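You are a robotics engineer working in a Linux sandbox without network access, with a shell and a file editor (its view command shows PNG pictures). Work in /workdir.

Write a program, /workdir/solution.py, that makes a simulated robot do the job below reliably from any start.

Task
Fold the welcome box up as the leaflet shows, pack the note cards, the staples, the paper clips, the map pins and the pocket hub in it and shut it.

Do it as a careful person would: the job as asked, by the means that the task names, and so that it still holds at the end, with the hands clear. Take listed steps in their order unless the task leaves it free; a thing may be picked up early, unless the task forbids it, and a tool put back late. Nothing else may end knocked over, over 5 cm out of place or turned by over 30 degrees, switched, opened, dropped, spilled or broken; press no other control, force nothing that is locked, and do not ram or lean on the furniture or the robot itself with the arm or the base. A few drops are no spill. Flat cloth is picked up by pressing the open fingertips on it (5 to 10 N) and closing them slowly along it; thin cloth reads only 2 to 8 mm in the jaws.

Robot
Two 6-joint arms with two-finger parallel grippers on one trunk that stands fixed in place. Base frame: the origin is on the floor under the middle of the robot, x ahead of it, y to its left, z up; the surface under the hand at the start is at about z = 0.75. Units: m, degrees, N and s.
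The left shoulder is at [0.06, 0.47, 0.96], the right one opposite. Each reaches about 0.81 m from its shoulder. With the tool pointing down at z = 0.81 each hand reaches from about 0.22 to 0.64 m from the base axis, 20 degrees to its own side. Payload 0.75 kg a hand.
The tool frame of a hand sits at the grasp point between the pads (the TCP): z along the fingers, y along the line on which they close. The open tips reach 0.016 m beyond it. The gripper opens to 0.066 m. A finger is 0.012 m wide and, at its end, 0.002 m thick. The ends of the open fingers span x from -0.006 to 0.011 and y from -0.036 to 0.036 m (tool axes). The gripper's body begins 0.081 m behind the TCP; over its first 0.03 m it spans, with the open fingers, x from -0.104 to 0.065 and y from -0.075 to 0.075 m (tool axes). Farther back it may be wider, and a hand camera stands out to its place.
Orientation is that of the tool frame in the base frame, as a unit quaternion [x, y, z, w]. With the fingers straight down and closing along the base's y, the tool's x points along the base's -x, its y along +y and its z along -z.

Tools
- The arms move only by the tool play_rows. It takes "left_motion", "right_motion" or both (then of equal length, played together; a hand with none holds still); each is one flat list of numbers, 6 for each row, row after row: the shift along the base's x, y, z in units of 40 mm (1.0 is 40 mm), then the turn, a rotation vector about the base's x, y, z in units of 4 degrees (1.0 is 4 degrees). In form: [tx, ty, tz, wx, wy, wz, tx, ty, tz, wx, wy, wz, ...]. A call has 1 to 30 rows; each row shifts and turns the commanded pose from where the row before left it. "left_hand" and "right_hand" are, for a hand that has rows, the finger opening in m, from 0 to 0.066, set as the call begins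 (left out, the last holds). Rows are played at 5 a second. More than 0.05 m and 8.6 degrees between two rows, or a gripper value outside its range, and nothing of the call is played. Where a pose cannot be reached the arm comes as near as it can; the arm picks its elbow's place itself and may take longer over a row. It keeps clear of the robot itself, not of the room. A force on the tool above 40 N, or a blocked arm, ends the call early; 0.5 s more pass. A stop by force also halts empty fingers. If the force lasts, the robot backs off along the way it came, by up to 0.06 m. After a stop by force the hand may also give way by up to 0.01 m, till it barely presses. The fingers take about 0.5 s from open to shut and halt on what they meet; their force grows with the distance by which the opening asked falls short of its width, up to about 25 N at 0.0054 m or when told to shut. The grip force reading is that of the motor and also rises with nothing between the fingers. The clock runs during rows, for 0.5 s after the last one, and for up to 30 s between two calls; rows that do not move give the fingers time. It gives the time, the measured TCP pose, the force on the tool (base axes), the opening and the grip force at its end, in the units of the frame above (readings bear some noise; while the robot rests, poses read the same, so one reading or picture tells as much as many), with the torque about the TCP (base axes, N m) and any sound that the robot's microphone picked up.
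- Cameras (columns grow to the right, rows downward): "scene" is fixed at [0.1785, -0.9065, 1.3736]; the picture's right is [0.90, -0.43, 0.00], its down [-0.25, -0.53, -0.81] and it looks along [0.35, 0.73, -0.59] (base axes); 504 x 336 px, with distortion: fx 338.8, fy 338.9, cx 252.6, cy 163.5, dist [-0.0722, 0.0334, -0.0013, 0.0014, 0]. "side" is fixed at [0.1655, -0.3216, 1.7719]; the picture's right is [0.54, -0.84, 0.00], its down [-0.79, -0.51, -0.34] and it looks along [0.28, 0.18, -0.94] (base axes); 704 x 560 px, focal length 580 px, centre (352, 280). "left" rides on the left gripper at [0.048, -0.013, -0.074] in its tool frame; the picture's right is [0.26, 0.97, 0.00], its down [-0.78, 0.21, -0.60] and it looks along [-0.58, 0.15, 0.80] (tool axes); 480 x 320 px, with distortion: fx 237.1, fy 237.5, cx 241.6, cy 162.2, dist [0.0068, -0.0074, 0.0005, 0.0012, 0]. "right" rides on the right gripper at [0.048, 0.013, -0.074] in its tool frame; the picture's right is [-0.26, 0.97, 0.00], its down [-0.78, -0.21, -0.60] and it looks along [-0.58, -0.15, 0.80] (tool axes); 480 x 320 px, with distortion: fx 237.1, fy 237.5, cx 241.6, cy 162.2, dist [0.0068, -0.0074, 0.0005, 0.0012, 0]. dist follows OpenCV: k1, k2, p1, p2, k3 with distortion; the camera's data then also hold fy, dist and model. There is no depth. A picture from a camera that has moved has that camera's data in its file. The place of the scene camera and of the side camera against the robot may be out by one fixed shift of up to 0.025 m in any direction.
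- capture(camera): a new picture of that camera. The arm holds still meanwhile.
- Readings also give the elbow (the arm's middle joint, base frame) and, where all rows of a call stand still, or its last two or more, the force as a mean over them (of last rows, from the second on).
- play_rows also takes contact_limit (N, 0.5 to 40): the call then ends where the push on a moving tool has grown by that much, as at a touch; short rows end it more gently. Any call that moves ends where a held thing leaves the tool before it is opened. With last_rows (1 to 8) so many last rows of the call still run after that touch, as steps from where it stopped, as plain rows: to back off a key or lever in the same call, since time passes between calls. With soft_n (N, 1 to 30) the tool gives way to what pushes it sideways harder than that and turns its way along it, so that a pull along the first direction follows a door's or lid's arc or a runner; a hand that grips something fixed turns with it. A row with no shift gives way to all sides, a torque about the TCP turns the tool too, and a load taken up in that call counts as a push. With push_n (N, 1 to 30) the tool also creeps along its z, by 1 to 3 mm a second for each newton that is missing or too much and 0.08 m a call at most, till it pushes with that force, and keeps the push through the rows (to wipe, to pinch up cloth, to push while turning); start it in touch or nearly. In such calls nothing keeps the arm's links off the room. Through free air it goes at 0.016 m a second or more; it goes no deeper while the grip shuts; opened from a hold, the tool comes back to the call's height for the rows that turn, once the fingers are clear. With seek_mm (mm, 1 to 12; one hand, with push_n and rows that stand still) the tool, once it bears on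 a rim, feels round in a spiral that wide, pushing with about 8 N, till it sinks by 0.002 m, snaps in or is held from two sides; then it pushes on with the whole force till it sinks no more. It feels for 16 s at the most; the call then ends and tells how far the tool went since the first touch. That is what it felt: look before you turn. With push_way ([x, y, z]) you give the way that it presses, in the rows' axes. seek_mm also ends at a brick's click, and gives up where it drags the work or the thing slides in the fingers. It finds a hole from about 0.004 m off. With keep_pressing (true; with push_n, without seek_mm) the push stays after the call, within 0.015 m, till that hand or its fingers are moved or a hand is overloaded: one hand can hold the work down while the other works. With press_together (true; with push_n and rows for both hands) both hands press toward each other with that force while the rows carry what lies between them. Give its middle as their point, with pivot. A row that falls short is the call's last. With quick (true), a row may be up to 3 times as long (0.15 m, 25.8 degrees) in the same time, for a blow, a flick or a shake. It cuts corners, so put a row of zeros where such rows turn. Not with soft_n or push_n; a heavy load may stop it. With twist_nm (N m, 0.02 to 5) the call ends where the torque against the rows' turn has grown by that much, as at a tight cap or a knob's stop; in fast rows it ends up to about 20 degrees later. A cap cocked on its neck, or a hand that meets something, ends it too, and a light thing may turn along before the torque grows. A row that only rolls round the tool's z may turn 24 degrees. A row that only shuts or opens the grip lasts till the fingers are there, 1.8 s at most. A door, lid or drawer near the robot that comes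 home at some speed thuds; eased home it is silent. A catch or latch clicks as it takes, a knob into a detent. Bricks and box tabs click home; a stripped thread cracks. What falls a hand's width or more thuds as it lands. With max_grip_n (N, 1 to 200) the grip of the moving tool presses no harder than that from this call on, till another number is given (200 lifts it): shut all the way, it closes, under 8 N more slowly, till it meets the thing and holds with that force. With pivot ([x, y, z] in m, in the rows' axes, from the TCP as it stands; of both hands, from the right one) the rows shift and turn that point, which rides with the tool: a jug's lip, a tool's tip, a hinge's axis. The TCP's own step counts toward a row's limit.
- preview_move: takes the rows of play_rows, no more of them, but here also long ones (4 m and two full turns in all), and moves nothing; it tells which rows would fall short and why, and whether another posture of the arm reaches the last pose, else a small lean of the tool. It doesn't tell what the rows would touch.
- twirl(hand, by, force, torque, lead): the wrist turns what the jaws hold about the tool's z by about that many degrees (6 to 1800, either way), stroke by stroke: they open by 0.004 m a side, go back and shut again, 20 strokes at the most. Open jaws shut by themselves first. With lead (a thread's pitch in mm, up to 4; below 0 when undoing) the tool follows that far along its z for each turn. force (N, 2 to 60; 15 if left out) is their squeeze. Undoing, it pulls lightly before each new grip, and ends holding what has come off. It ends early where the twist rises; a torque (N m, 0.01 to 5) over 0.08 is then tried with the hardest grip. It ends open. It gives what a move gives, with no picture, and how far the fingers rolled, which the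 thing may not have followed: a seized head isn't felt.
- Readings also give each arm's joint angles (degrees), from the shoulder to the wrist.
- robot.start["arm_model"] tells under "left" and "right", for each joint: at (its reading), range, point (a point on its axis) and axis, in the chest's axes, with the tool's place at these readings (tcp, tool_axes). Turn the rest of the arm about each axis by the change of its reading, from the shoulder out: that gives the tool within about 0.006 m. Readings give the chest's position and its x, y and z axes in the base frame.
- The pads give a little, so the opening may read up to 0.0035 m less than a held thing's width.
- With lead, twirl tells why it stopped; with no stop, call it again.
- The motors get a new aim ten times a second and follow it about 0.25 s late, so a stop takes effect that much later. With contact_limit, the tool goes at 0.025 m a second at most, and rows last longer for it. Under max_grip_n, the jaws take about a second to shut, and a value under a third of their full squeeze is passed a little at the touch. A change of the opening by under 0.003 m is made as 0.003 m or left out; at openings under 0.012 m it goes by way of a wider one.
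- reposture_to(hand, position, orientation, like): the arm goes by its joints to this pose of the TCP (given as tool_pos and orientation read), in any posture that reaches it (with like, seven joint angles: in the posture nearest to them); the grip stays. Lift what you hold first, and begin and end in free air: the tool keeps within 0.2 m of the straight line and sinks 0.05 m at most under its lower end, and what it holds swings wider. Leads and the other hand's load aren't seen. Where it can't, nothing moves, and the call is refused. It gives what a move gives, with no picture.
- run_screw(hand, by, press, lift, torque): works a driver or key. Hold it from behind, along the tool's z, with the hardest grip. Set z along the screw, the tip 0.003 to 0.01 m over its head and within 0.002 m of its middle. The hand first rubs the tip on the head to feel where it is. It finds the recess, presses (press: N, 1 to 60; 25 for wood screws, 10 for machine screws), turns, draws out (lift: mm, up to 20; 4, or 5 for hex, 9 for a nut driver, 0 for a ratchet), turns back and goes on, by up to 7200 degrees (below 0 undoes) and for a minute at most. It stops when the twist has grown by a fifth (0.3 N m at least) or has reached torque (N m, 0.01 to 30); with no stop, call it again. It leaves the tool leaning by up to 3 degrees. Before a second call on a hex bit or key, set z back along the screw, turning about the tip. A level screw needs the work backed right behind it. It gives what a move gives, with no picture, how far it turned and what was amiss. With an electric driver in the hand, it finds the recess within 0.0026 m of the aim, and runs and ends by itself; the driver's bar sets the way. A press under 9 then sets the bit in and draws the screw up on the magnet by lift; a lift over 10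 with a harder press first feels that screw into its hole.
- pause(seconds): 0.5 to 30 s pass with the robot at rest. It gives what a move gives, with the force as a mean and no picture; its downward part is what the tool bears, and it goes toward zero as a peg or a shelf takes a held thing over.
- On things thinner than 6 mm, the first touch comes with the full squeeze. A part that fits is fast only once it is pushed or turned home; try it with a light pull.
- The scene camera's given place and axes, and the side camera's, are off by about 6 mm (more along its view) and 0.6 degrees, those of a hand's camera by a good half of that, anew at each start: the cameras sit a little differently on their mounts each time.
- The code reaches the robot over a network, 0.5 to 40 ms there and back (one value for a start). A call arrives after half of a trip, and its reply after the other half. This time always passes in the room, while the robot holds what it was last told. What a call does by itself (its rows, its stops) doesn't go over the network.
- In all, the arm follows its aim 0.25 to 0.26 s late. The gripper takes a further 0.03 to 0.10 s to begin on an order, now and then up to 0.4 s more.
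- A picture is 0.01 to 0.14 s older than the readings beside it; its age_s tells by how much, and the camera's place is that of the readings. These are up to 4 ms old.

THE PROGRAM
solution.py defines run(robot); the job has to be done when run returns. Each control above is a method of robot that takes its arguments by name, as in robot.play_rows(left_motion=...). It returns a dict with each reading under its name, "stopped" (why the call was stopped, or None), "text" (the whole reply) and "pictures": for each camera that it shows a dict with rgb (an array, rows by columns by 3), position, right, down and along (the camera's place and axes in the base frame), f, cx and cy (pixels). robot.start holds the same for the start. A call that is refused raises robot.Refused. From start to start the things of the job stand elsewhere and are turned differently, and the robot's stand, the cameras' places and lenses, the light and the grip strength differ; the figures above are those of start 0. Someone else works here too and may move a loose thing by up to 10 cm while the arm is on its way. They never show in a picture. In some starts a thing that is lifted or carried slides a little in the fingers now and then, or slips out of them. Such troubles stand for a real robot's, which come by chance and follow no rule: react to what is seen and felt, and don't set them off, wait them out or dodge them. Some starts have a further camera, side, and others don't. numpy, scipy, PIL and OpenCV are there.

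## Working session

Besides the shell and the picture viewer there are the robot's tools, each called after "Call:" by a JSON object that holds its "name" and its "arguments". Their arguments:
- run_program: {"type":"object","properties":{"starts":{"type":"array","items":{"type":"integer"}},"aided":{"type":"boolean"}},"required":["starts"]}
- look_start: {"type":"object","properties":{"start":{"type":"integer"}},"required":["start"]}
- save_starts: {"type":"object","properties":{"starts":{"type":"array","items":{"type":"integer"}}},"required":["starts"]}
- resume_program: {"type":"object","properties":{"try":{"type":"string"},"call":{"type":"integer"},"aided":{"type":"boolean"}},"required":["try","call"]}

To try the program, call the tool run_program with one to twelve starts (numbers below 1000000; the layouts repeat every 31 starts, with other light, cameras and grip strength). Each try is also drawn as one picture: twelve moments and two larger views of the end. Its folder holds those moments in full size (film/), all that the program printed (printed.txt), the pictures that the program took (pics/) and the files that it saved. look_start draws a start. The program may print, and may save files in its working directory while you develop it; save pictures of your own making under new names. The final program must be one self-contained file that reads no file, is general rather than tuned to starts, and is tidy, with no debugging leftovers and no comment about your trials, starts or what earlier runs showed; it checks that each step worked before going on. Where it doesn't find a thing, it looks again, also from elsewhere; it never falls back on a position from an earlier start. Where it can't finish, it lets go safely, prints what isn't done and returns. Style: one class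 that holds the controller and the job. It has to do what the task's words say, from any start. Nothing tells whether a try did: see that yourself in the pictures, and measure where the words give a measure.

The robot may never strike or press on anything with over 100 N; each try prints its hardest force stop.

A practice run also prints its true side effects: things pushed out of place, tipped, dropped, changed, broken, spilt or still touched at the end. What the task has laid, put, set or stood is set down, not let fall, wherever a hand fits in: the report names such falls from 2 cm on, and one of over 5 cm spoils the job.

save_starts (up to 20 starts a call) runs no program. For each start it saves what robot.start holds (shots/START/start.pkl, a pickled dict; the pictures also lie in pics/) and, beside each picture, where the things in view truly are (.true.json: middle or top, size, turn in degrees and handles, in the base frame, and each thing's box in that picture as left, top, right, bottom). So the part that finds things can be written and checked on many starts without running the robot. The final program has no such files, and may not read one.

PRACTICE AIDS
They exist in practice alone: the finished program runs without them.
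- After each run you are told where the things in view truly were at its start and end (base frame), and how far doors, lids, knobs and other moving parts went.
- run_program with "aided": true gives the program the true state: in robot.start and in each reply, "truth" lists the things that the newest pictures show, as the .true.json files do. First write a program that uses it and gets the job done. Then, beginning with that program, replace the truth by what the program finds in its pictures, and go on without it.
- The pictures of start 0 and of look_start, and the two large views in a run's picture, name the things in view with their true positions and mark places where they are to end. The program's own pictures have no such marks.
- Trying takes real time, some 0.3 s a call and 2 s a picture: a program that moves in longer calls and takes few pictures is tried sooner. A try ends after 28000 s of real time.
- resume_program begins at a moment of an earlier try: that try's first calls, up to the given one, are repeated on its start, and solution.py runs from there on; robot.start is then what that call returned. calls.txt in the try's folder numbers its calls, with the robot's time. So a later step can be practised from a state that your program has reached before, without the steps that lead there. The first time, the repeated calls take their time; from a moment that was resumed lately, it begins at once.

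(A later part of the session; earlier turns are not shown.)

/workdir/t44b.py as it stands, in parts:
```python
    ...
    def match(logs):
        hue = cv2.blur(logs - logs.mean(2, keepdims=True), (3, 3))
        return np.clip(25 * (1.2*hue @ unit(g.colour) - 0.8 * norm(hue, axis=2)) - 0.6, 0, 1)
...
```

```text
truly, at the start (base frame, m): welcome box middle [0.338, -0.095, 0.751], turned -176.0 degrees; note cards middle [0.398, 0.166, 0.763], turned 179.0 degrees; welcome box inside top [0.338, -0.097, 0.753], turned -176.0 degrees; staples middle [0.432, 0.25, 0.762], turned -96.0 degrees; paper clips middle [0.366, 0.253, 0.764], turned -91.0 degrees; map pins middle [0.443, 0.346, 0.764], turned -98.0 degrees; pocket hub middle [0.376, 0.349, 0.762], turned -92.0 degrees; welcome box front wall middle [0.331, 0.01, 0.751], turned to -0.0 degrees (shut 90.0, open 0.0); welcome box wall top middle [0.329, 0.037, 0.751], turned to -0.0 degrees (shut 90.0, open 0.0); welcome box inner wall middle [0.327, 0.064, 0.751], turned to -0.0 degrees (shut 90.0, open 0.0); welcome box left front ear middle [0.456, 0.021, 0.751], turned to -0.0 degrees (shut 90.0, open 0.0); welcome box left side middle [0.464, -0.087, 0.751], turned to 0.0 degrees (shut 90.0, open 0.0); welcome box right front ear middle [0.206, 0.003, 0.751], turned to -0.0 degrees (shut 90.0, open 0.0); welcome box right side middle [0.213, -0.104, 0.751], turned to 0.0 degrees (shut 90.0, open 0.0); goods tray middle [0.405, 0.264, 0.754], turned 176.0 degrees; welcome box back wall middle [0.346, -0.201, 0.751], turned to -0.0 degrees (shut 90.0, open 0.0)
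truly, at the end (base frame, m): welcome box middle [0.404, 0.009, 0.751], turned -177.0 degrees; note cards middle [0.402, -0.001, 0.762], turned -87.0 degrees; welcome box inside top [0.404, 0.007, 0.753], turned -177.0 degrees; staples middle [0.349, 0.026, 0.761], turned -88.0 degrees; paper clips middle [0.457, 0.037, 0.763], turned -81.0 degrees; map pins middle [0.353, -0.041, 0.763], turned -87.0 degrees; pocket hub middle [0.462, -0.024, 0.761], turned -86.0 degrees; goods tray middle [0.405, 0.264, 0.754], turned 176.0 degrees; welcome box wall top middle [0.399, 0.087, 0.8], turned to 89.7 degrees (shut 90.0, open 0.0); welcome box right back ear middle [0.335, -0.074, 0.775], turned to 90.8 degrees (shut 90.0, open 0.0); welcome box right front ear middle [0.328, 0.083, 0.775], turned to 89.6 degrees (shut 90.0, open 0.0); welcome box front wall middle [0.399, 0.09, 0.776], turned to 89.4 degrees (shut 90.0, open 0.0); welcome box inner wall middle [0.399, 0.083, 0.776], turned to 89.5 degrees (shut 90.0, open 0.0); welcome box lid flap middle [0.4, 0.079, 0.781], turned to 87.5 degrees (shut 90.0, open 0.0); welcome box back wall middle [0.409, -0.074, 0.776], turned to 87.4 degrees (shut 90.0, open 0.0); welcome box left back ear middle [0.483, -0.065, 0.775], turned to 90.8 degrees (shut 90.0, open 0.0)
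truly, parts that move: welcome box front wall turns from 90 (shut) to 0 (open) degrees: -0 at the start, -1.9 to 90.7 on the way, 89.4 at the end; welcome box wall top turns from 90 (shut) to 0 (open) degrees: -0 at the start, -0.1 to 98.6 on the way, 89.7 at the end; welcome box inner wall turns from 90 (shut) to 0 (open) degrees: -0 at the start, -0.7 to 109 on the way, 89.5 at the end; welcome box left front ear turns from 90 (shut) to 0 (open) degrees: -0 at the start, -69.2 to 146.8 on the way, 89.6 at the end; welcome box left side turns from 90 (shut) to 0 (open) degrees: 0 at the start, 0 to 156.3 on the way, 91.1 at the end; welcome box right front ear turns from 90 (shut) to 0 (open) degrees: -0 at the start, -51.2 to 147.1 on the way, 89.6 at the end; welcome box right side turns from 90 (shut) to 0 (open) degrees: 0 at the start, 0 to 152.4 on the way, 91.6 at the end; welcome box back wall turns from 90 (shut) to 0 (open) degrees: -0 at the start, -0.6 to 90.6 on the way, 87.4 at the end

start 348: the program ran to its end; ended at 1800 s after 851 calls; force stops 0; side effects: none; picture: runs/135_start348/film.png
truly, at the start (base frame, m): welcome box middle [0.452, -0.203, 0.751], turned 160.0 degrees; note cards middle [0.547, 0.265, 0.763], turned -26.0 degrees; welcome box inside top [0.452, -0.205, 0.753], turned 160.0 degrees; staples middle [0.481, 0.203, 0.762], turned 59.0 degrees; paper clips middle [0.539, 0.173, 0.764], turned 64.0 degrees; map pins middle [0.43, 0.121, 0.764], turned 57.0 degrees; pocket hub middle [0.49, 0.089, 0.762], turned 63.0 degrees; welcome box right side middle [0.334, -0.16, 0.751], turned to 0.0 degrees (shut 90.0, open 0.0); welcome box right front ear middle [0.372, -0.059, 0.751], turned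 to -0.0 degrees (shut 90.0, open 0.0); goods tray middle [0.499, 0.179, 0.754], turned -29.0 degrees; welcome box right back ear middle [0.298, -0.259, 0.751], turned to 0.0 degrees (shut 90.0, open 0.0); welcome box front wall middle [0.489, -0.104, 0.751], turned to -0.0 degrees (shut 90.0, open 0.0); welcome box wall top middle [0.498, -0.078, 0.751], turned to -0.0 degrees (shut 90.0, open 0.0); welcome box inner wall middle [0.508, -0.053, 0.751], turned to -0.0 degrees (shut 90.0, open 0.0); welcome box back wall middle [0.416, -0.303, 0.751], turned to -0.0 degrees (shut 90.0, open 0.0); welcome box right lid wing middle [0.271, -0.36, 0.751], turned to 0.0 degrees (shut 90.0, open 0.0)
truly, at the end (base frame, m): welcome box middle [0.342, -0.055, 0.751], turned 178.0 degrees; note cards middle [0.338, -0.072, 0.762], turned -92.0 degrees; welcome box inside top [0.342, -0.057, 0.753], turned 178.0 degrees; staples middle [0.287, -0.028, 0.761], turned 86.0 degrees; paper clips middle [0.403, -0.034, 0.763], turned 93.0 degrees; map pins middle [0.288, -0.101, 0.763], turned 87.0 degrees; pocket hub middle [0.398, -0.097, 0.761], turned 87.0 degrees; welcome box back wall middle [0.339, -0.138, 0.776], turned to 87.5 degrees (shut 90.0, open 0.0); goods tray middle [0.502, 0.193, 0.754], turned -28.0 degrees; welcome box left back ear middle [0.413, -0.136, 0.775], turned to 90.5 degrees (shut 90.0, open 0.0); box leaflet middle [0.708, -0.349, 0.883], turned -106.0 degrees; welcome box lid middle [0.342, -0.062, 0.799], turned to 92.6 degrees (shut 90.0, open 0.0); welcome box left lid wing middle [0.437, -0.063, 0.781], turned to 97.5 degrees (shut 90.0, open 0.0); welcome box right lid wing middle [0.247, -0.056, 0.781], turned to 96.6 degrees (shut 90.0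, open 0.0); welcome box left side middle [0.443, -0.059, 0.776], turned to 91.4 degrees (shut 90.0, open 0.0); welcome box wall top middle [0.345, 0.023, 0.8], turned to 90.1 degrees (shut 90.0, open 0.0)
truly, parts that move: welcome box right side turns from 90 (shut) to 0 (open) degrees: 0 at the start, 0 to 152 on the way, 90.7 at the end; welcome box right front ear turns from 90 (shut) to 0 (open) degrees: -0 at the start, -49.7 to 146.7 on the way, 89.6 at the end; welcome box right back ear turns from 90 (shut) to 0 (open) degrees: 0 at the start, -49.6 to 153.6 on the way, 90.3 at the end; welcome box front wall turns from 90 (shut) to 0 (open) degrees: -0 at the start, -5.7 to 90.9 on the way, 89.4 at the end; welcome box wall top turns from 90 (shut) to 0 (open) degrees: -0 at the start, -0 to 98.5 on the way, 90.1 at the end; welcome box inner wall turns from 90 (shut) to 0 (open) degrees: -0 at the start, -0.3 to 109.6 on the way, 89.1 at the end; welcome box back wall turns from 90 (shut) to 0 (open) degrees: -0 at the start, -1.1 to 90.6 on the way, 87.5 at the end; welcome box right lid wing turns from 90 (shut) to 0 (open) degrees: 0 at the start, 0 to 162.3 on the way, 96.6 at the end

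start 349: the program ran to its end; ended at 2340 s after 1054 calls; force stops 0; side effects: none; picture: runs/135_start349/film.png
truly, at the start (base frame, m): welcome box middle [0.523, -0.32, 0.751], turned 163.0 degrees; note cards middle [0.388, 0.188, 0.763], turned -4.0 degrees; welcome box inside top [0.522, -0.321, 0.753], turned 163.0 degrees; staples middle [0.35, 0.106, 0.762], turned 81.0 degrees; paper clips middle [0.415, 0.101, 0.764], turned 86.0 degrees; map pins middle [0.334, 0.01, 0.764], turned 79.0 degrees; pocket hub middle [0.402, 0.004, 0.762], turned 85.0 degrees; goods tray middle [0.376, 0.091, 0.754], turned -7.0 degrees; welcome box right front ear middle [0.435, -0.18, 0.751], turned to -0.0 degrees (shut 90.0, open 0.0); welcome box right side middle [0.403, -0.282, 0.751], turned to 0.0 degrees (shut 90.0, open 0.0); welcome box right back ear middle [0.372, -0.383, 0.751], turned to 0.0 degrees (shut 90.0, open 0.0); welcome box front wall middle [0.554, -0.219, 0.751], turned to -0.0 degrees (shut 90.0, open 0.0); welcome box wall top middle [0.562, -0.192, 0.751], turned to -0.0 degrees (shut 90.0, open 0.0); welcome box inner wall middle [0.57, -0.167, 0.751], turned to -0.0 degrees (shut 90.0, open 0.0); welcome box back wall middle [0.491, -0.421, 0.751], turned to -0.0 degrees (shut 90.0, open 0.0); welcome box right lid wing middle [0.35, -0.485, 0.751], turned to 0.0 degrees (shut 90.0, open 0.0)
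truly, at the end (base frame, m): welcome box middle [0.352, -0.199, 0.751], turned -13.0 degrees; note cards middle [0.355, -0.19, 0.762], turned -104.0 degrees; welcome box inside top [0.352, -0.198, 0.753], turned -13.0 degrees; staples middle [0.402, -0.236, 0.761], turned 77.0 degrees; paper clips middle [0.294, -0.202, 0.763], turned -103.0 degrees; map pins middle [0.416, -0.171, 0.763], turned -103.0 degrees; pocket hub middle [0.308, -0.148, 0.761], turned -103.0 degrees; welcome box wall top middle [0.334, -0.276, 0.8], turned to 89.9 degrees (shut 90.0, open 0.0); welcome box front wall middle [0.333, -0.279, 0.776], turned to 89.4 degrees (shut 90.0, open 0.0); welcome box lid flap middle [0.336, -0.268, 0.78], turned to 87.2 degrees (shut 90.0, open 0.0); welcome box inner wall middle [0.335, -0.272, 0.776], turned to 89.2 degrees (shut 90.0, open 0.0); welcome box left front ear middle [0.264, -0.259, 0.775], turned to 89.6 degrees (shut 90.0, open 0.0); welcome box lid middle [0.354, -0.192, 0.8], turned to 92.4 degrees (shut 90.0, open 0.0); welcome box right lid wing middle [0.446, -0.217, 0.781], turned to 94.1 degrees (shut 90.0, open 0.0); welcome box right side middle [0.451, -0.222, 0.776], turned to 90.5 degrees (shut 90.0, open 0.0); welcome box left lid wing middle [0.26, -0.174, 0.781], turned to 95.4 degrees (shut 90.0, open 0.0)
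truly, parts that move: welcome box right front ear turns from 90 (shut) to 0 (open) degrees: -0 at the start, -35.7 to 147 on the way, 89.6 at the end; welcome box right side turns from 90 (shut) to 0 (open) degrees: 0 at the start, 0 to 148.2 on the way, 90.5 at the end; welcome box right back ear turns from 90 (shut) to 0 (open) degrees: 0 at the start, -35.7 to 153 on the way, 90.2 at the end; welcome box front wall turns from 90 (shut) to 0 (open) degrees: -0 at the start, -1.9 to 91 on the way, 89.4 at the end; welcome box wall top turns from 90 (shut) to 0 (open) degrees: -0 at the start, -0.1 to 98.6 on the way, 89.9 at the end; welcome box inner wall turns from 90 (shut) to 0 (open) degrees: -0 at the start, -0 to 109.4 on the way, 89.2 at the end; welcome box back wall turns from 90 (shut) to 0 (open) degrees: -0 at the start, -1.2 to 90.6 on the way, 87.4 at the end; welcome box right lid wing turns from 90 (shut) to 0 (open) degrees: 0 at the start, 0 to 161.7 on the way, 94.1 at the end

start 371: the program ran to its end; ended at 1959 s after 953 calls; force stops 0; side effects: none; picture: runs/135_start371/film.png
truly, at the start (base frame, m): welcome box middle [0.332, -0.072, 0.751], turned 180.0 degrees; note cards middle [0.534, 0.36, 0.763], turned -50.0 degrees; welcome box inside top [0.332, -0.074, 0.753], turned 180.0 degrees; staples middle [0.448, 0.331, 0.762], turned 35.0 degrees; paper clips middle [0.49, 0.279, 0.764], turned 40.0 degrees; map pins middle [0.368, 0.275, 0.764], turned 33.0 degrees; pocket hub middle [0.411, 0.222, 0.762], turned 39.0 degrees; welcome box front wall middle [0.332, 0.034, 0.751], turned to -0.0 degrees (shut 90.0, open 0.0); welcome box wall top middle [0.332, 0.061, 0.751], turned to -0.0 degrees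 (shut 90.0, open 0.0); welcome box inner wall middle [0.332, 0.088, 0.751], turned to -0.0 degrees (shut 90.0, open 0.0); welcome box left side middle [0.458, -0.072, 0.751], turned to 0.0 degrees (shut 90.0, open 0.0); welcome box left front ear middle [0.458, 0.035, 0.751], turned to -0.0 degrees (shut 90.0, open 0.0); welcome box right side middle [0.206, -0.072, 0.751], turned to 0.0 degrees (shut 90.0, open 0.0); welcome box right front ear middle [0.206, 0.035, 0.751], turned to -0.0 degrees (shut 90.0, open 0.0); welcome box back wall middle [0.332, -0.178, 0.751], turned to -0.0 degrees (shut 90.0, open 0.0); welcome box left back ear middle [0.457, -0.177, 0.751], turned to 0.0 degrees (shut 90.0, open 0.0)
truly, at the end (base frame, m): welcome box middle [0.364, 0.008, 0.751], turned 179.0 degrees; note cards middle [0.362, 0.0, 0.762], turned -91.0 degrees; welcome box inside top [0.364, 0.006, 0.753], turned 179.0 degrees; staples middle [0.309, 0.033, 0.761], turned -91.0 degrees; paper clips middle [0.418, 0.034, 0.763], turned -92.0 degrees; map pins middle [0.309, -0.034, 0.763], turned -91.0 degrees; pocket hub middle [0.418, -0.03, 0.761], turned 90.0 degrees; goods tray middle [0.455, 0.301, 0.754], turned -53.0 degrees; welcome box wall top middle [0.365, 0.087, 0.8], turned to 90.5 degrees (shut 90.0, open 0.0); welcome box front wall middle [0.365, 0.09, 0.776], turned to 89.4 degrees (shut 90.0, open 0.0); welcome box right front ear middle [0.293, 0.087, 0.775], turned to 89.6 degrees (shut 90.0, open 0.0); welcome box lid flap middle [0.365, 0.078, 0.79], turned to 89.6 degrees (shut 90.0, open 0.0); welcome box inner wall middle [0.365, 0.083, 0.776], turned to 88.7 degrees (shut 90.0, open 0.0); welcome box back wall middle [0.363, -0.075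, 0.776], turned to 87.1 degrees (shut 90.0, open 0.0); welcome box left front ear middle [0.436, 0.086, 0.775], turned to 89.6 degrees (shut 90.0, open 0.0); welcome box right back ear middle [0.289, -0.069, 0.775], turned to 90.4 degrees (shut 90.0, open 0.0)
truly, parts that move: welcome box front wall turns from 90 (shut) to 0 (open) degrees: -0 at the start, -1.6 to 90.9 on the way, 89.4 at the end; welcome box wall top turns from 90 (shut) to 0 (open) degrees: -0 at the start, -0.1 to 98.6 on the way, 90.5 at the end; welcome box inner wall turns from 90 (shut) to 0 (open) degrees: -0 at the start, -1.1 to 110.2 on the way, 88.7 at the end; welcome box left side turns from 90 (shut) to 0 (open) degrees: 0 at the start, 0 to 154.8 on the way, 91.5 at the end; welcome box left front ear turns from 90 (shut) to 0 (open) degrees: -0 at the start, -62.1 to 146.3 on the way, 89.6 at the end; welcome box right side turns from 90 (shut) to 0 (open) degrees: 0 at the start, 0 to 160.5 on the way, 91.6 at the end; welcome box right front ear turns from 90 (shut) to 0 (open) degrees: -0 at the start, -76 to 146.9 on the way, 89.6 at the end; welcome box back wall turns from 90 (shut) to 0 (open) degrees: -0 at the start, -2.9 to 90.6 on the way, 87.1 at the end

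start 361: the program ran to its end; ended at 2211 s after 1084 calls; force stops 0; side effects: none; picture: runs/135_start361/film.png
truly, at the start (base frame, m): welcome box middle [0.481, -0.191, 0.751], turned 179.0 degrees; note cards middle [0.42, 0.151, 0.763], turned 70.0 degrees; welcome box inside top [0.481, -0.193, 0.753], turned 179.0 degrees; staples middle [0.489, 0.092, 0.762], turned 155.0 degrees; paper clips middle [0.512, 0.153, 0.764], turned 160.0 degrees; map pins middle [0.577, 0.051, 0.764], turned 153.0 degrees; pocket hub middle [0.601, 0.114, 0.762], turned 159.0 degrees; welcome box right front ear middle [0.359, -0.081, 0.751], turned to -0.0 degrees (shut 90.0, open 0.0); welcome box right side middle [0.356, -0.188, 0.751], turned to 0.0 degrees (shut 90.0, open 0.0); welcome box front wall middle [0.484, -0.085, 0.751], turned to -0.0 degrees (shut 90.0, open 0.0); welcome box wall top middle [0.485, -0.058, 0.751], turned to -0.0 degrees (shut 90.0, open 0.0); welcome box right back ear middle [0.354, -0.293, 0.751], turned to 0.0 degrees (shut 90.0, open 0.0); welcome box inner wall middle [0.485, -0.031, 0.751], turned to -0.0 degrees (shut 90.0, open 0.0); welcome box back wall middle [0.479, -0.297, 0.751], turned to -0.0 degrees (shut 90.0, open 0.0); goods tray middle [0.51, 0.113, 0.754], turned 67.0 degrees; welcome box right lid wing middle [0.361, -0.398, 0.751], turned to 0.0 degrees (shut 90.0, open 0.0)
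truly, at the end (base frame, m): welcome box middle [0.368, -0.063, 0.751], turned -178.0 degrees; note cards middle [0.366, -0.075, 0.762], turned 93.0 degrees; welcome box inside top [0.368, -0.065, 0.753], turned -178.0 degrees; staples middle [0.313, -0.038, 0.761], turned 91.0 degrees; paper clips middle [0.418, -0.035, 0.763], turned 90.0 degrees; map pins middle [0.317, -0.105, 0.763], turned 93.0 degrees; pocket hub middle [0.427, -0.094, 0.761], turned 92.0 degrees; welcome box back wall middle [0.371, -0.146, 0.776], turned to 87.5 degrees (shut 90.0, open 0.0); welcome box right back ear middle [0.297, -0.144, 0.775], turned to 91.2 degrees (shut 90.0, open 0.0); welcome box left back ear middle [0.444, -0.139, 0.775], turned to 90.9 degrees (shut 90.0, open 0.0); welcome box lid middle [0.368, -0.07, 0.799], turned to 92.9 degrees (shut 90.0, open 0.0); welcome box right lid wing middle [0.273, -0.071, 0.781], turned to 96.3 degrees (shut 90.0, open 0.0); welcome box right side middle [0.267, -0.067, 0.776], turned to 91.6 degrees (shut 90.0, open 0.0); goods tray middle [0.511, 0.116, 0.754], turned 68.0 degrees; welcome box left lid wing middle [0.463, -0.064, 0.781], turned to 95.3 degrees (shut 90.0, open 0.0); welcome box left side middle [0.468, -0.06, 0.776], turned to 91.5 degrees (shut 90.0, open 0.0)
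truly, parts that move: welcome box right front ear turns from 90 (shut) to 0 (open) degrees: -0 at the start, -43.1 to 148.1 on the way, 89.6 at the end; welcome box right side turns from 90 (shut) to 0 (open) degrees: 0 at the start, 0 to 150.3 on the way, 91.6 at the end; welcome box front wall turns from 90 (shut) to 0 (open) degrees: -0 at the start, -1.7 to 90.7 on the way, 89.4 at the end; welcome box wall top turns from 90 (shut) to 0 (open) degrees: -0 at the start, -0.1 to 98.7 on the way, 90.9 at the end; welcome box right back ear turns from 90 (shut) to 0 (open) degrees: 0 at the start, -43 to 154.8 on the way, 91.2 at the end; welcome box inner wall turns from 90 (shut) to 0 (open) degrees: -0 at the start, -1.1 to 109.2 on the way, 88.2 at the end; welcome box back wall turns from 90 (shut) to 0 (open) degrees: -0 at the start, -0.6 to 90.6 on the way, 87.5 at the end; welcome box right lid wing turns from 90 (shut) to 0 (open) degrees: 0 at the start, 0 to 163.6 on the way, 96.3 at the end

start 362: the program ran to its end; ended at 2005 s after 969 calls; force stops 0; side effects: none; picture: runs/135_start362/film.png
truly, at the start (base frame, m): welcome box middle [0.474, -0.243, 0.751], turned -166.0 degrees; note cards middle [0.385, 0.15, 0.763], turned 96.0 degrees; welcome box inside top [0.474, -0.244, 0.753], turned -166.0 degrees; staples middle [0.472, 0.127, 0.762], turned -179.0 degrees; paper clips middle [0.467, 0.192, 0.764], turned -174.0 degrees; map pins middle [0.57, 0.128, 0.764], turned 179.0 degrees; pocket hub middle [0.564, 0.195, 0.762], turned -175.0 degrees; welcome box right front ear middle [0.326, -0.168, 0.751], turned to -0.0 degrees (shut 90.0, open 0.0); welcome box inner wall middle [0.436, -0.087, 0.751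], turned to -0.0 degrees (shut 90.0, open 0.0); welcome box wall top middle [0.442, -0.113, 0.751], turned to -0.0 degrees (shut 90.0, open 0.0); welcome box front wall middle [0.449, -0.14, 0.751], turned to -0.0 degrees (shut 90.0, open 0.0); welcome box right side middle [0.352, -0.273, 0.751], turned to 0.0 degrees (shut 90.0, open 0.0); goods tray middle [0.483, 0.155, 0.754], turned 93.0 degrees; welcome box left front ear middle [0.57, -0.109, 0.751], turned to -0.0 degrees (shut 90.0, open 0.0); welcome box right back ear middle [0.377, -0.375, 0.751], turned to 0.0 degrees (shut 90.0, open 0.0); welcome box back wall middle [0.499, -0.346, 0.751], turned to -0.0 degrees (shut 90.0, open 0.0)
truly, at the end (base frame, m): welcome box middle [0.362, -0.025, 0.751], turned 179.0 degrees; note cards middle [0.361, -0.035, 0.762], turned 89.0 degrees; welcome box inside top [0.362, -0.027, 0.753], turned 179.0 degrees; staples middle [0.302, 0.005, 0.761], turned 92.0 degrees; paper clips middle [0.413, 0.0, 0.763], turned -92.0 degrees; map pins middle [0.305, -0.052, 0.763], turned 94.0 degrees; pocket hub middle [0.416, -0.065, 0.761], turned 88.0 degrees; goods tray middle [0.483, 0.158, 0.754], turned 92.0 degrees; welcome box back wall middle [0.36, -0.108, 0.776], turned to 87.3 degrees (shut 90.0, open 0.0); welcome box right back ear middle [0.286, -0.101, 0.775], turned to 90.4 degrees (shut 90.0, open 0.0); welcome box left back ear middle [0.434, -0.104, 0.775], turned to 89.9 degrees (shut 90.0, open 0.0); welcome box wall top middle [0.363, 0.054, 0.799], turned to 91.8 degrees (shut 90.0, open 0.0); welcome box front wall middle [0.363, 0.057, 0.776], turned to 89.4 degrees (shut 90.0, open 0.0); welcome box right front ear middle [0.292, 0.055,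 0.775], turned to 89.6 degrees (shut 90.0, open 0.0); welcome box inner wall middle [0.363, 0.05, 0.776], turned to 87.4 degrees (shut 90.0, open 0.0); welcome box lid flap middle [0.363, 0.045, 0.783], turned to 87.9 degrees (shut 90.0, open 0.0)
truly, parts that move: welcome box right front ear turns from 90 (shut) to 0 (open) degrees: -0 at the start, -67.1 to 147.8 on the way, 89.6 at the end; welcome box inner wall turns from 90 (shut) to 0 (open) degrees: -0 at the start, -0 to 109.7 on the way, 87.4 at the end; welcome box wall top turns from 90 (shut) to 0 (open) degrees: -0 at the start, -0.1 to 98.7 on the way, 91.8 at the end; welcome box front wall turns from 90 (shut) to 0 (open) degrees: -0 at the start, -3.6 to 90.9 on the way, 89.4 at the end; welcome box right side turns from 90 (shut) to 0 (open) degrees: 0 at the start, 0 to 156.7 on the way, 91.6 at the end; welcome box left front ear turns from 90 (shut) to 0 (open) degrees: -0 at the start, -69 to 147 on the way, 89.6 at the end; welcome box right back ear turns from 90 (shut) to 0 (open) degrees: 0 at the start, -67.1 to 153.8 on the way, 90.4 at the end; welcome box back wall turns from 90 (shut) to 0 (open) degrees: -0 at the start, -1 to 90.6 on the way, 87.3 at the end

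start 352: the program ran to its end; ended at 1963 s after 932 calls; force stops 0; side effects: none; picture: runs/135_start352/film.png
truly, at the start (base frame, m): welcome box middle [0.484, -0.318, 0.751], turned 31.0 degrees; note cards middle [0.48, 0.163, 0.763], turned 78.0 degrees; welcome box inside top [0.483, -0.317, 0.753], turned 31.0 degrees; staples middle [0.556, 0.114, 0.762], turned 163.0 degrees; paper clips middle [0.571, 0.178, 0.764], turned 168.0 degrees; map pins middle [0.648, 0.084, 0.764], turned 161.0 degrees; pocket hub middle [0.664, 0.151, 0.762], turned 167.0 degrees; welcome box left lid wing middle [0.278, -0.196, 0.751], turned to 0.0 degrees (shut 90.0, open 0.0); welcome box lid flap middle [0.331, -0.058, 0.751], turned to 0.0 degrees (shut 90.0, open 0.0); welcome box lid middle [0.379, -0.14, 0.751], turned to -0.0 degrees (shut 90.0, open 0.0); welcome box left back ear middle [0.323, -0.291, 0.751], turned to 0.0 degrees (shut 90.0, open 0.0); welcome box back wall middle [0.431, -0.227, 0.751], turned to -0.0 degrees (shut 90.0, open 0.0); welcome box right lid wing middle [0.477, -0.079, 0.751], turned to 0.0 degrees (shut 90.0, open 0.0); welcome box right back ear middle [0.539, -0.164, 0.751], turned to 0.0 degrees (shut 90.0, open 0.0); welcome box left side middle [0.376, -0.382, 0.751], turned to 0.0 degrees (shut 90.0, open 0.0)
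truly, at the end (base frame, m): welcome box middle [0.342, -0.025, 0.751], turned -178.0 degrees; note cards middle [0.34, -0.049, 0.762], turned 92.0 degrees; welcome box inside top [0.342, -0.027, 0.753], turned -178.0 degrees; staples middle [0.283, -0.005, 0.761], turned 91.0 degrees; paper clips middle [0.396, 0.001, 0.763], turned 94.0 degrees; map pins middle [0.288, -0.077, 0.763], turned 92.0 degrees; pocket hub middle [0.397, -0.063, 0.761], turned 92.0 degrees; welcome box back wall middle [0.345, -0.108, 0.776], turned to 87.3 degrees (shut 90.0, open 0.0); welcome box right back ear middle [0.271, -0.106, 0.775], turned to 90.0 degrees (shut 90.0, open 0.0); welcome box left back ear middle [0.419, -0.101, 0.775], turned to 90.2 degrees (shut 90.0, open 0.0); welcome box wall top middle [0.34, 0.053, 0.8], turned to 89.6 degrees (shut 90.0, open 0.0); welcome box front wall middle [0.34, 0.057, 0.776], turned to 89.4 degrees (shut 90.0, open 0.0); welcome box lid middle [0.343, -0.032, 0.801], turned to 91.6 degrees (shut 90.0, open 0.0); welcome box inner wall middle [0.34, 0.05, 0.776], turned to 89.5 degrees (shut 90.0, open 0.0); welcome box lid flap middle [0.34, 0.045, 0.783], turned to 87.8 degrees (shut 90.0, open 0.0); welcome box left front ear middle [0.411, 0.056, 0.775], turned to 89.6 degrees (shut 90.0, open 0.0)
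truly, parts that move: welcome box left lid wing turns from 90 (shut) to 0 (open) degrees: 0 at the start, 0 to 160 on the way, 94.6 at the end; welcome box lid flap turns from 90 (shut) to 0 (open) degrees: 0 at the start, 0 to 116.3 on the way, 87.8 at the end; welcome box lid turns from 90 (shut) to 0 (open) degrees: -0 at the start, -1.6 to 91.6 on the way, 91.6 at the end; welcome box left back ear turns from 90 (shut) to 0 (open) degrees: 0 at the start, -48.9 to 153.8 on the way, 90.2 at the end; welcome box back wall turns from 90 (shut) to 0 (open) degrees: -0 at the start, -2.3 to 90.6 on the way, 87.3 at the end; welcome box right lid wing turns from 90 (shut) to 0 (open) degrees: 0 at the start, 0 to 162.6 on the way, 95.8 at the end; welcome box right back ear turns from 90 (shut) to 0 (open) degrees: 0 at the start, -68.2 to 154.3 on the way, 90 at the end; welcome box left side turns from 90 (shut) to 0 (open) degrees: 0 at the start, 0 to 151.7 on the way, 91.6 at the end

start 360: the program ran to its end; ended at 1830 s after 867 calls; force stops 0; side effects: none; picture: runs/135_start360/film.png
truly, at the start (base frame, m): welcome box middle [0.393, -0.211, 0.751], turned -173.0 degrees; note cards middle [0.71, 0.206, 0.763], turned -55.0 degrees; welcome box inside top [0.393, -0.212, 0.753], turned -173.0 degrees; staples middle [0.622, 0.185, 0.762], turned 30.0 degrees; paper clips middle [0.658, 0.13, 0.764], turned 35.0 degrees; map pins middle [0.537, 0.138, 0.764], turned 28.0 degrees; pocket hub middle [0.574, 0.081, 0.762], turned 34.0 degrees; welcome box right front ear middle [0.256, -0.118, 0.751], turned to -0.0 degrees (shut 90.0, open 0.0); welcome box wall top middle [0.377, -0.078, 0.751], turned to -0.0 degrees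 (shut 90.0, open 0.0); welcome box inner wall middle [0.374, -0.052, 0.751], turned to -0.0 degrees (shut 90.0, open 0.0); welcome box front wall middle [0.381, -0.105, 0.751], turned to -0.0 degrees (shut 90.0, open 0.0); welcome box right side middle [0.268, -0.225, 0.751], turned to 0.0 degrees (shut 90.0, open 0.0); welcome box left front ear middle [0.505, -0.089, 0.751], turned to -0.0 degrees (shut 90.0, open 0.0); welcome box right back ear middle [0.28, -0.33, 0.751], turned to 0.0 degrees (shut 90.0, open 0.0); welcome box back wall middle [0.405, -0.316, 0.751], turned to -0.0 degrees (shut 90.0, open 0.0); welcome box left side middle [0.518, -0.196, 0.751], turned to 0.0 degrees (shut 90.0, open 0.0)
truly, at the end (base frame, m): welcome box middle [0.404, -0.044, 0.751], turned -166.0 degrees; note cards middle [0.716, 0.205, 0.763], turned -56.0 degrees; welcome box inside top [0.405, -0.045, 0.753], turned -166.0 degrees; staples middle [0.346, -0.029, 0.761], turned -76.0 degrees; paper clips middle [0.449, -0.008, 0.763], turned -78.0 degrees; map pins middle [0.364, -0.102, 0.763], turned -79.0 degrees; pocket hub middle [0.58, 0.081, 0.762], turned 33.0 degrees; welcome box lid flap middle [0.461, -0.277, 0.892], turned to 59.8 degrees (shut 90.0, open 0.0); welcome box right lid wing middle [0.353, -0.234, 0.843], turned to 96.6 degrees (shut 90.0, open 0.0); welcome box lid middle [0.447, -0.22, 0.826], turned to -0.3 degrees (shut 90.0, open 0.0); welcome box left lid wing middle [0.537, -0.189, 0.843], turned to 96.9 degrees (shut 90.0, open 0.0); welcome box right back ear middle [0.351, -0.137, 0.775], turned to 91.1 degrees (shut 90.0, open 0.0); welcome box back wall middle [0.428, -0.142, 0.766], turned to 37.0 degrees (shut 90.0, open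 0.0); box leaflet middle [0.683, -0.36, 0.883], turned -96.0 degrees; welcome box right side middle [0.306, -0.068, 0.776], turned to 91.6 degrees (shut 90.0, open 0.0); welcome box left back ear middle [0.495, -0.102, 0.775], turned to 90.9 degrees (shut 90.0, open 0.0)
truly, parts that move: welcome box right front ear turns from 90 (shut) to 0 (open) degrees: -0 at the start, -67.3 to 147.5 on the way, 89.6 at the end; welcome box wall top turns from 90 (shut) to 0 (open) degrees: -0 at the start, -0.1 to 99.1 on the way, 93.4 at the end; welcome box inner wall turns from 90 (shut) to 0 (open) degrees: -0 at the start, -0.7 to 109.7 on the way, 85.7 at the end; welcome box front wall turns from 90 (shut) to 0 (open) degrees: -0 at the start, -3.7 to 90.9 on the way, 89.4 at the end; welcome box right side turns from 90 (shut) to 0 (open) degrees: 0 at the start, 0 to 156.8 on the way, 91.6 at the end; welcome box left front ear turns from 90 (shut) to 0 (open) degrees: -0 at the start, -68 to 148.2 on the way, 89.6 at the end; welcome box right back ear turns from 90 (shut) to 0 (open) degrees: 0 at the start, -67.3 to 154.9 on the way, 91.1 at the end; welcome box back wall turns from 90 (shut) to 0 (open) degrees: -0 at the start, -1.1 to 84.2 on the way, 37 at the end
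Not done: packing the note cards, packing the pocket hub, shutting the lid; the note cards can't be reached.

start 358: the program ran to its end; ended at 2181 s after 1076 calls; force stops 0; side effects: none; picture: runs/135_start358/film.png
truly, at the start (base frame, m): welcome box middle [0.42, -0.274, 0.751], turned -8.0 degrees; note cards middle [0.579, 0.179, 0.763], turned -97.0 degrees; welcome box inside top [0.42, -0.272, 0.753], turned -8.0 degrees; staples middle [0.499, 0.221, 0.762], turned -12.0 degrees; paper clips middle [0.49, 0.156, 0.764], turned -7.0 degrees; map pins middle [0.404, 0.241, 0.764], turned -14.0 degrees; pocket hub middle [0.395, 0.174, 0.762], turned -8.0 degrees; welcome box left back ear middle [0.31, -0.152, 0.751], turned to 0.0 degrees (shut 90.0, open 0.0); welcome box left lid wing middle [0.334, -0.051, 0.751], turned to 0.0 degrees (shut 90.0, open 0.0); welcome box left side middle [0.295, -0.256, 0.751], turned to 0.0 degrees (shut 90.0, open 0.0); welcome box back wall middle [0.434, -0.169, 0.751], turned to -0.0 degrees (shut 90.0, open 0.0); welcome box lid middle [0.448, -0.07, 0.751], turned to 0.0 degrees (shut 90.0, open 0.0); welcome box lid flap middle [0.462, 0.025, 0.751], turned to 0.0 degrees (shut 90.0, open 0.0); goods tray middle [0.483, 0.196, 0.754], turned -100.0 degrees; welcome box left front ear middle [0.28, -0.363, 0.751], turned to -0.0 degrees (shut 90.0, open 0.0); welcome box front wall middle [0.405, -0.379, 0.751], turned to -0.0 degrees (shut 90.0, open 0.0)
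truly, at the end (base frame, m): welcome box middle [0.415, 0.015, 0.751], turned 172.0 degrees; note cards middle [0.413, 0.01, 0.762], turned -99.0 degrees; welcome box inside top [0.415, 0.014, 0.753], turned 172.0 degrees; staples middle [0.364, 0.051, 0.761], turned -99.0 degrees; paper clips middle [0.475, 0.033, 0.763], turned -94.0 degrees; map pins middle [0.357, -0.015, 0.763], turned 82.0 degrees; pocket hub middle [0.466, -0.029, 0.761], turned 82.0 degrees; goods tray middle [0.483, 0.196, 0.754], turned -100.0 degrees; welcome box right front ear middle [0.356, 0.103, 0.775], turned to 89.6 degrees (shut 90.0, open 0.0); welcome box wall top middle [0.427, 0.093, 0.799], turned to 92.8 degrees (shut 90.0, open 0.0); welcome box front wall middle [0.427, 0.096, 0.776], turned to 89.4 degrees (shut 90.0, open 0.0); welcome box lid flap middle [0.425, 0.085, 0.795], turned to 90.4 degrees (shut 90.0, open 0.0); welcome box inner wall middle [0.426, 0.089, 0.776], turned to 86.3 degrees (shut 90.0, open 0.0); welcome box back wall middle [0.404, -0.067, 0.776], turned to 86.9 degrees (shut 90.0, open 0.0); welcome box right back ear middle [0.331, -0.051, 0.775], turned to 90.0 degrees (shut 90.0, open 0.0); welcome box left front ear middle [0.498, 0.083, 0.775], turned to 89.6 degrees (shut 90.0, open 0.0)
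truly, parts that move: welcome box left back ear turns from 90 (shut) to 0 (open) degrees: 0 at the start, -66.6 to 154 on the way, 89.4 at the end; welcome box left lid wing turns from 90 (shut) to 0 (open) degrees: 0 at the start, 0 to 163.3 on the way, 96.4 at the end; welcome box left side turns from 90 (shut) to 0 (open) degrees: 0 at the start, 0 to 156.5 on the way, 90.3 at the end; welcome box back wall turns from 90 (shut) to 0 (open) degrees: -0 at the start, -2 to 90.6 on the way, 86.9 at the end; welcome box lid turns from 90 (shut) to 0 (open) degrees: 0 at the start, -1.9 to 90.4 on the way, 87.5 at the end; welcome box lid flap turns from 90 (shut) to 0 (open) degrees: 0 at the start, 0 to 118.8 on the way, 90.4 at the end; welcome box left front ear turns from 90 (shut) to 0 (open) degrees: -0 at the start, -66.6 to 148 on the way, 89.6 at the end; welcome box front wall turns from 90 (shut) to 0 (open) degrees: -0 at the start, -1.9 to 90.9 on the way, 89.4 at the end
```

```bash
cd /workdir; for d in runs/135_*; do echo $d $(wc -c < $d/printed.txt) $(head -c 300 $d/printed.txt); done; cat > t63.py <<'E'
import glob,cv2,numpy as np,re,os,sys
key=lambda p:int(re.match(r'\d+',os.path.basename(p)).group()); ims=[]
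for d in sorted(glob.glob(f'runs/{sys.argv[1]}_*')):
    im=cv2.resize(cv2.imread(sorted(glob.glob(d+'/pics/*.png'),key=key)[-1]),(360,240),interpolation=cv2.INTER_AREA); cv2.putText(im,d[-3:],(5,20),0,.6,(0,255,255),2); ims.append(im)
cv2.imwrite('v/a.png',np.vstack([np.hstack(ims[i:i+4]) for i in range(0,len(ims),4)]))
E
python3 t63.py 135
```

```text
runs/135_start341 0
runs/135_start343 0
runs/135_start346 0
runs/135_start347 0
runs/135_start348 0
runs/135_start349 0
runs/135_start352 0
runs/135_start358 0
runs/135_start360 109 Not done: packing the note cards, packing the pocket hub, shutting the lid; the note cards can't be reached.
runs/135_start361 0
runs/135_start362 0
runs/135_start371 0
```

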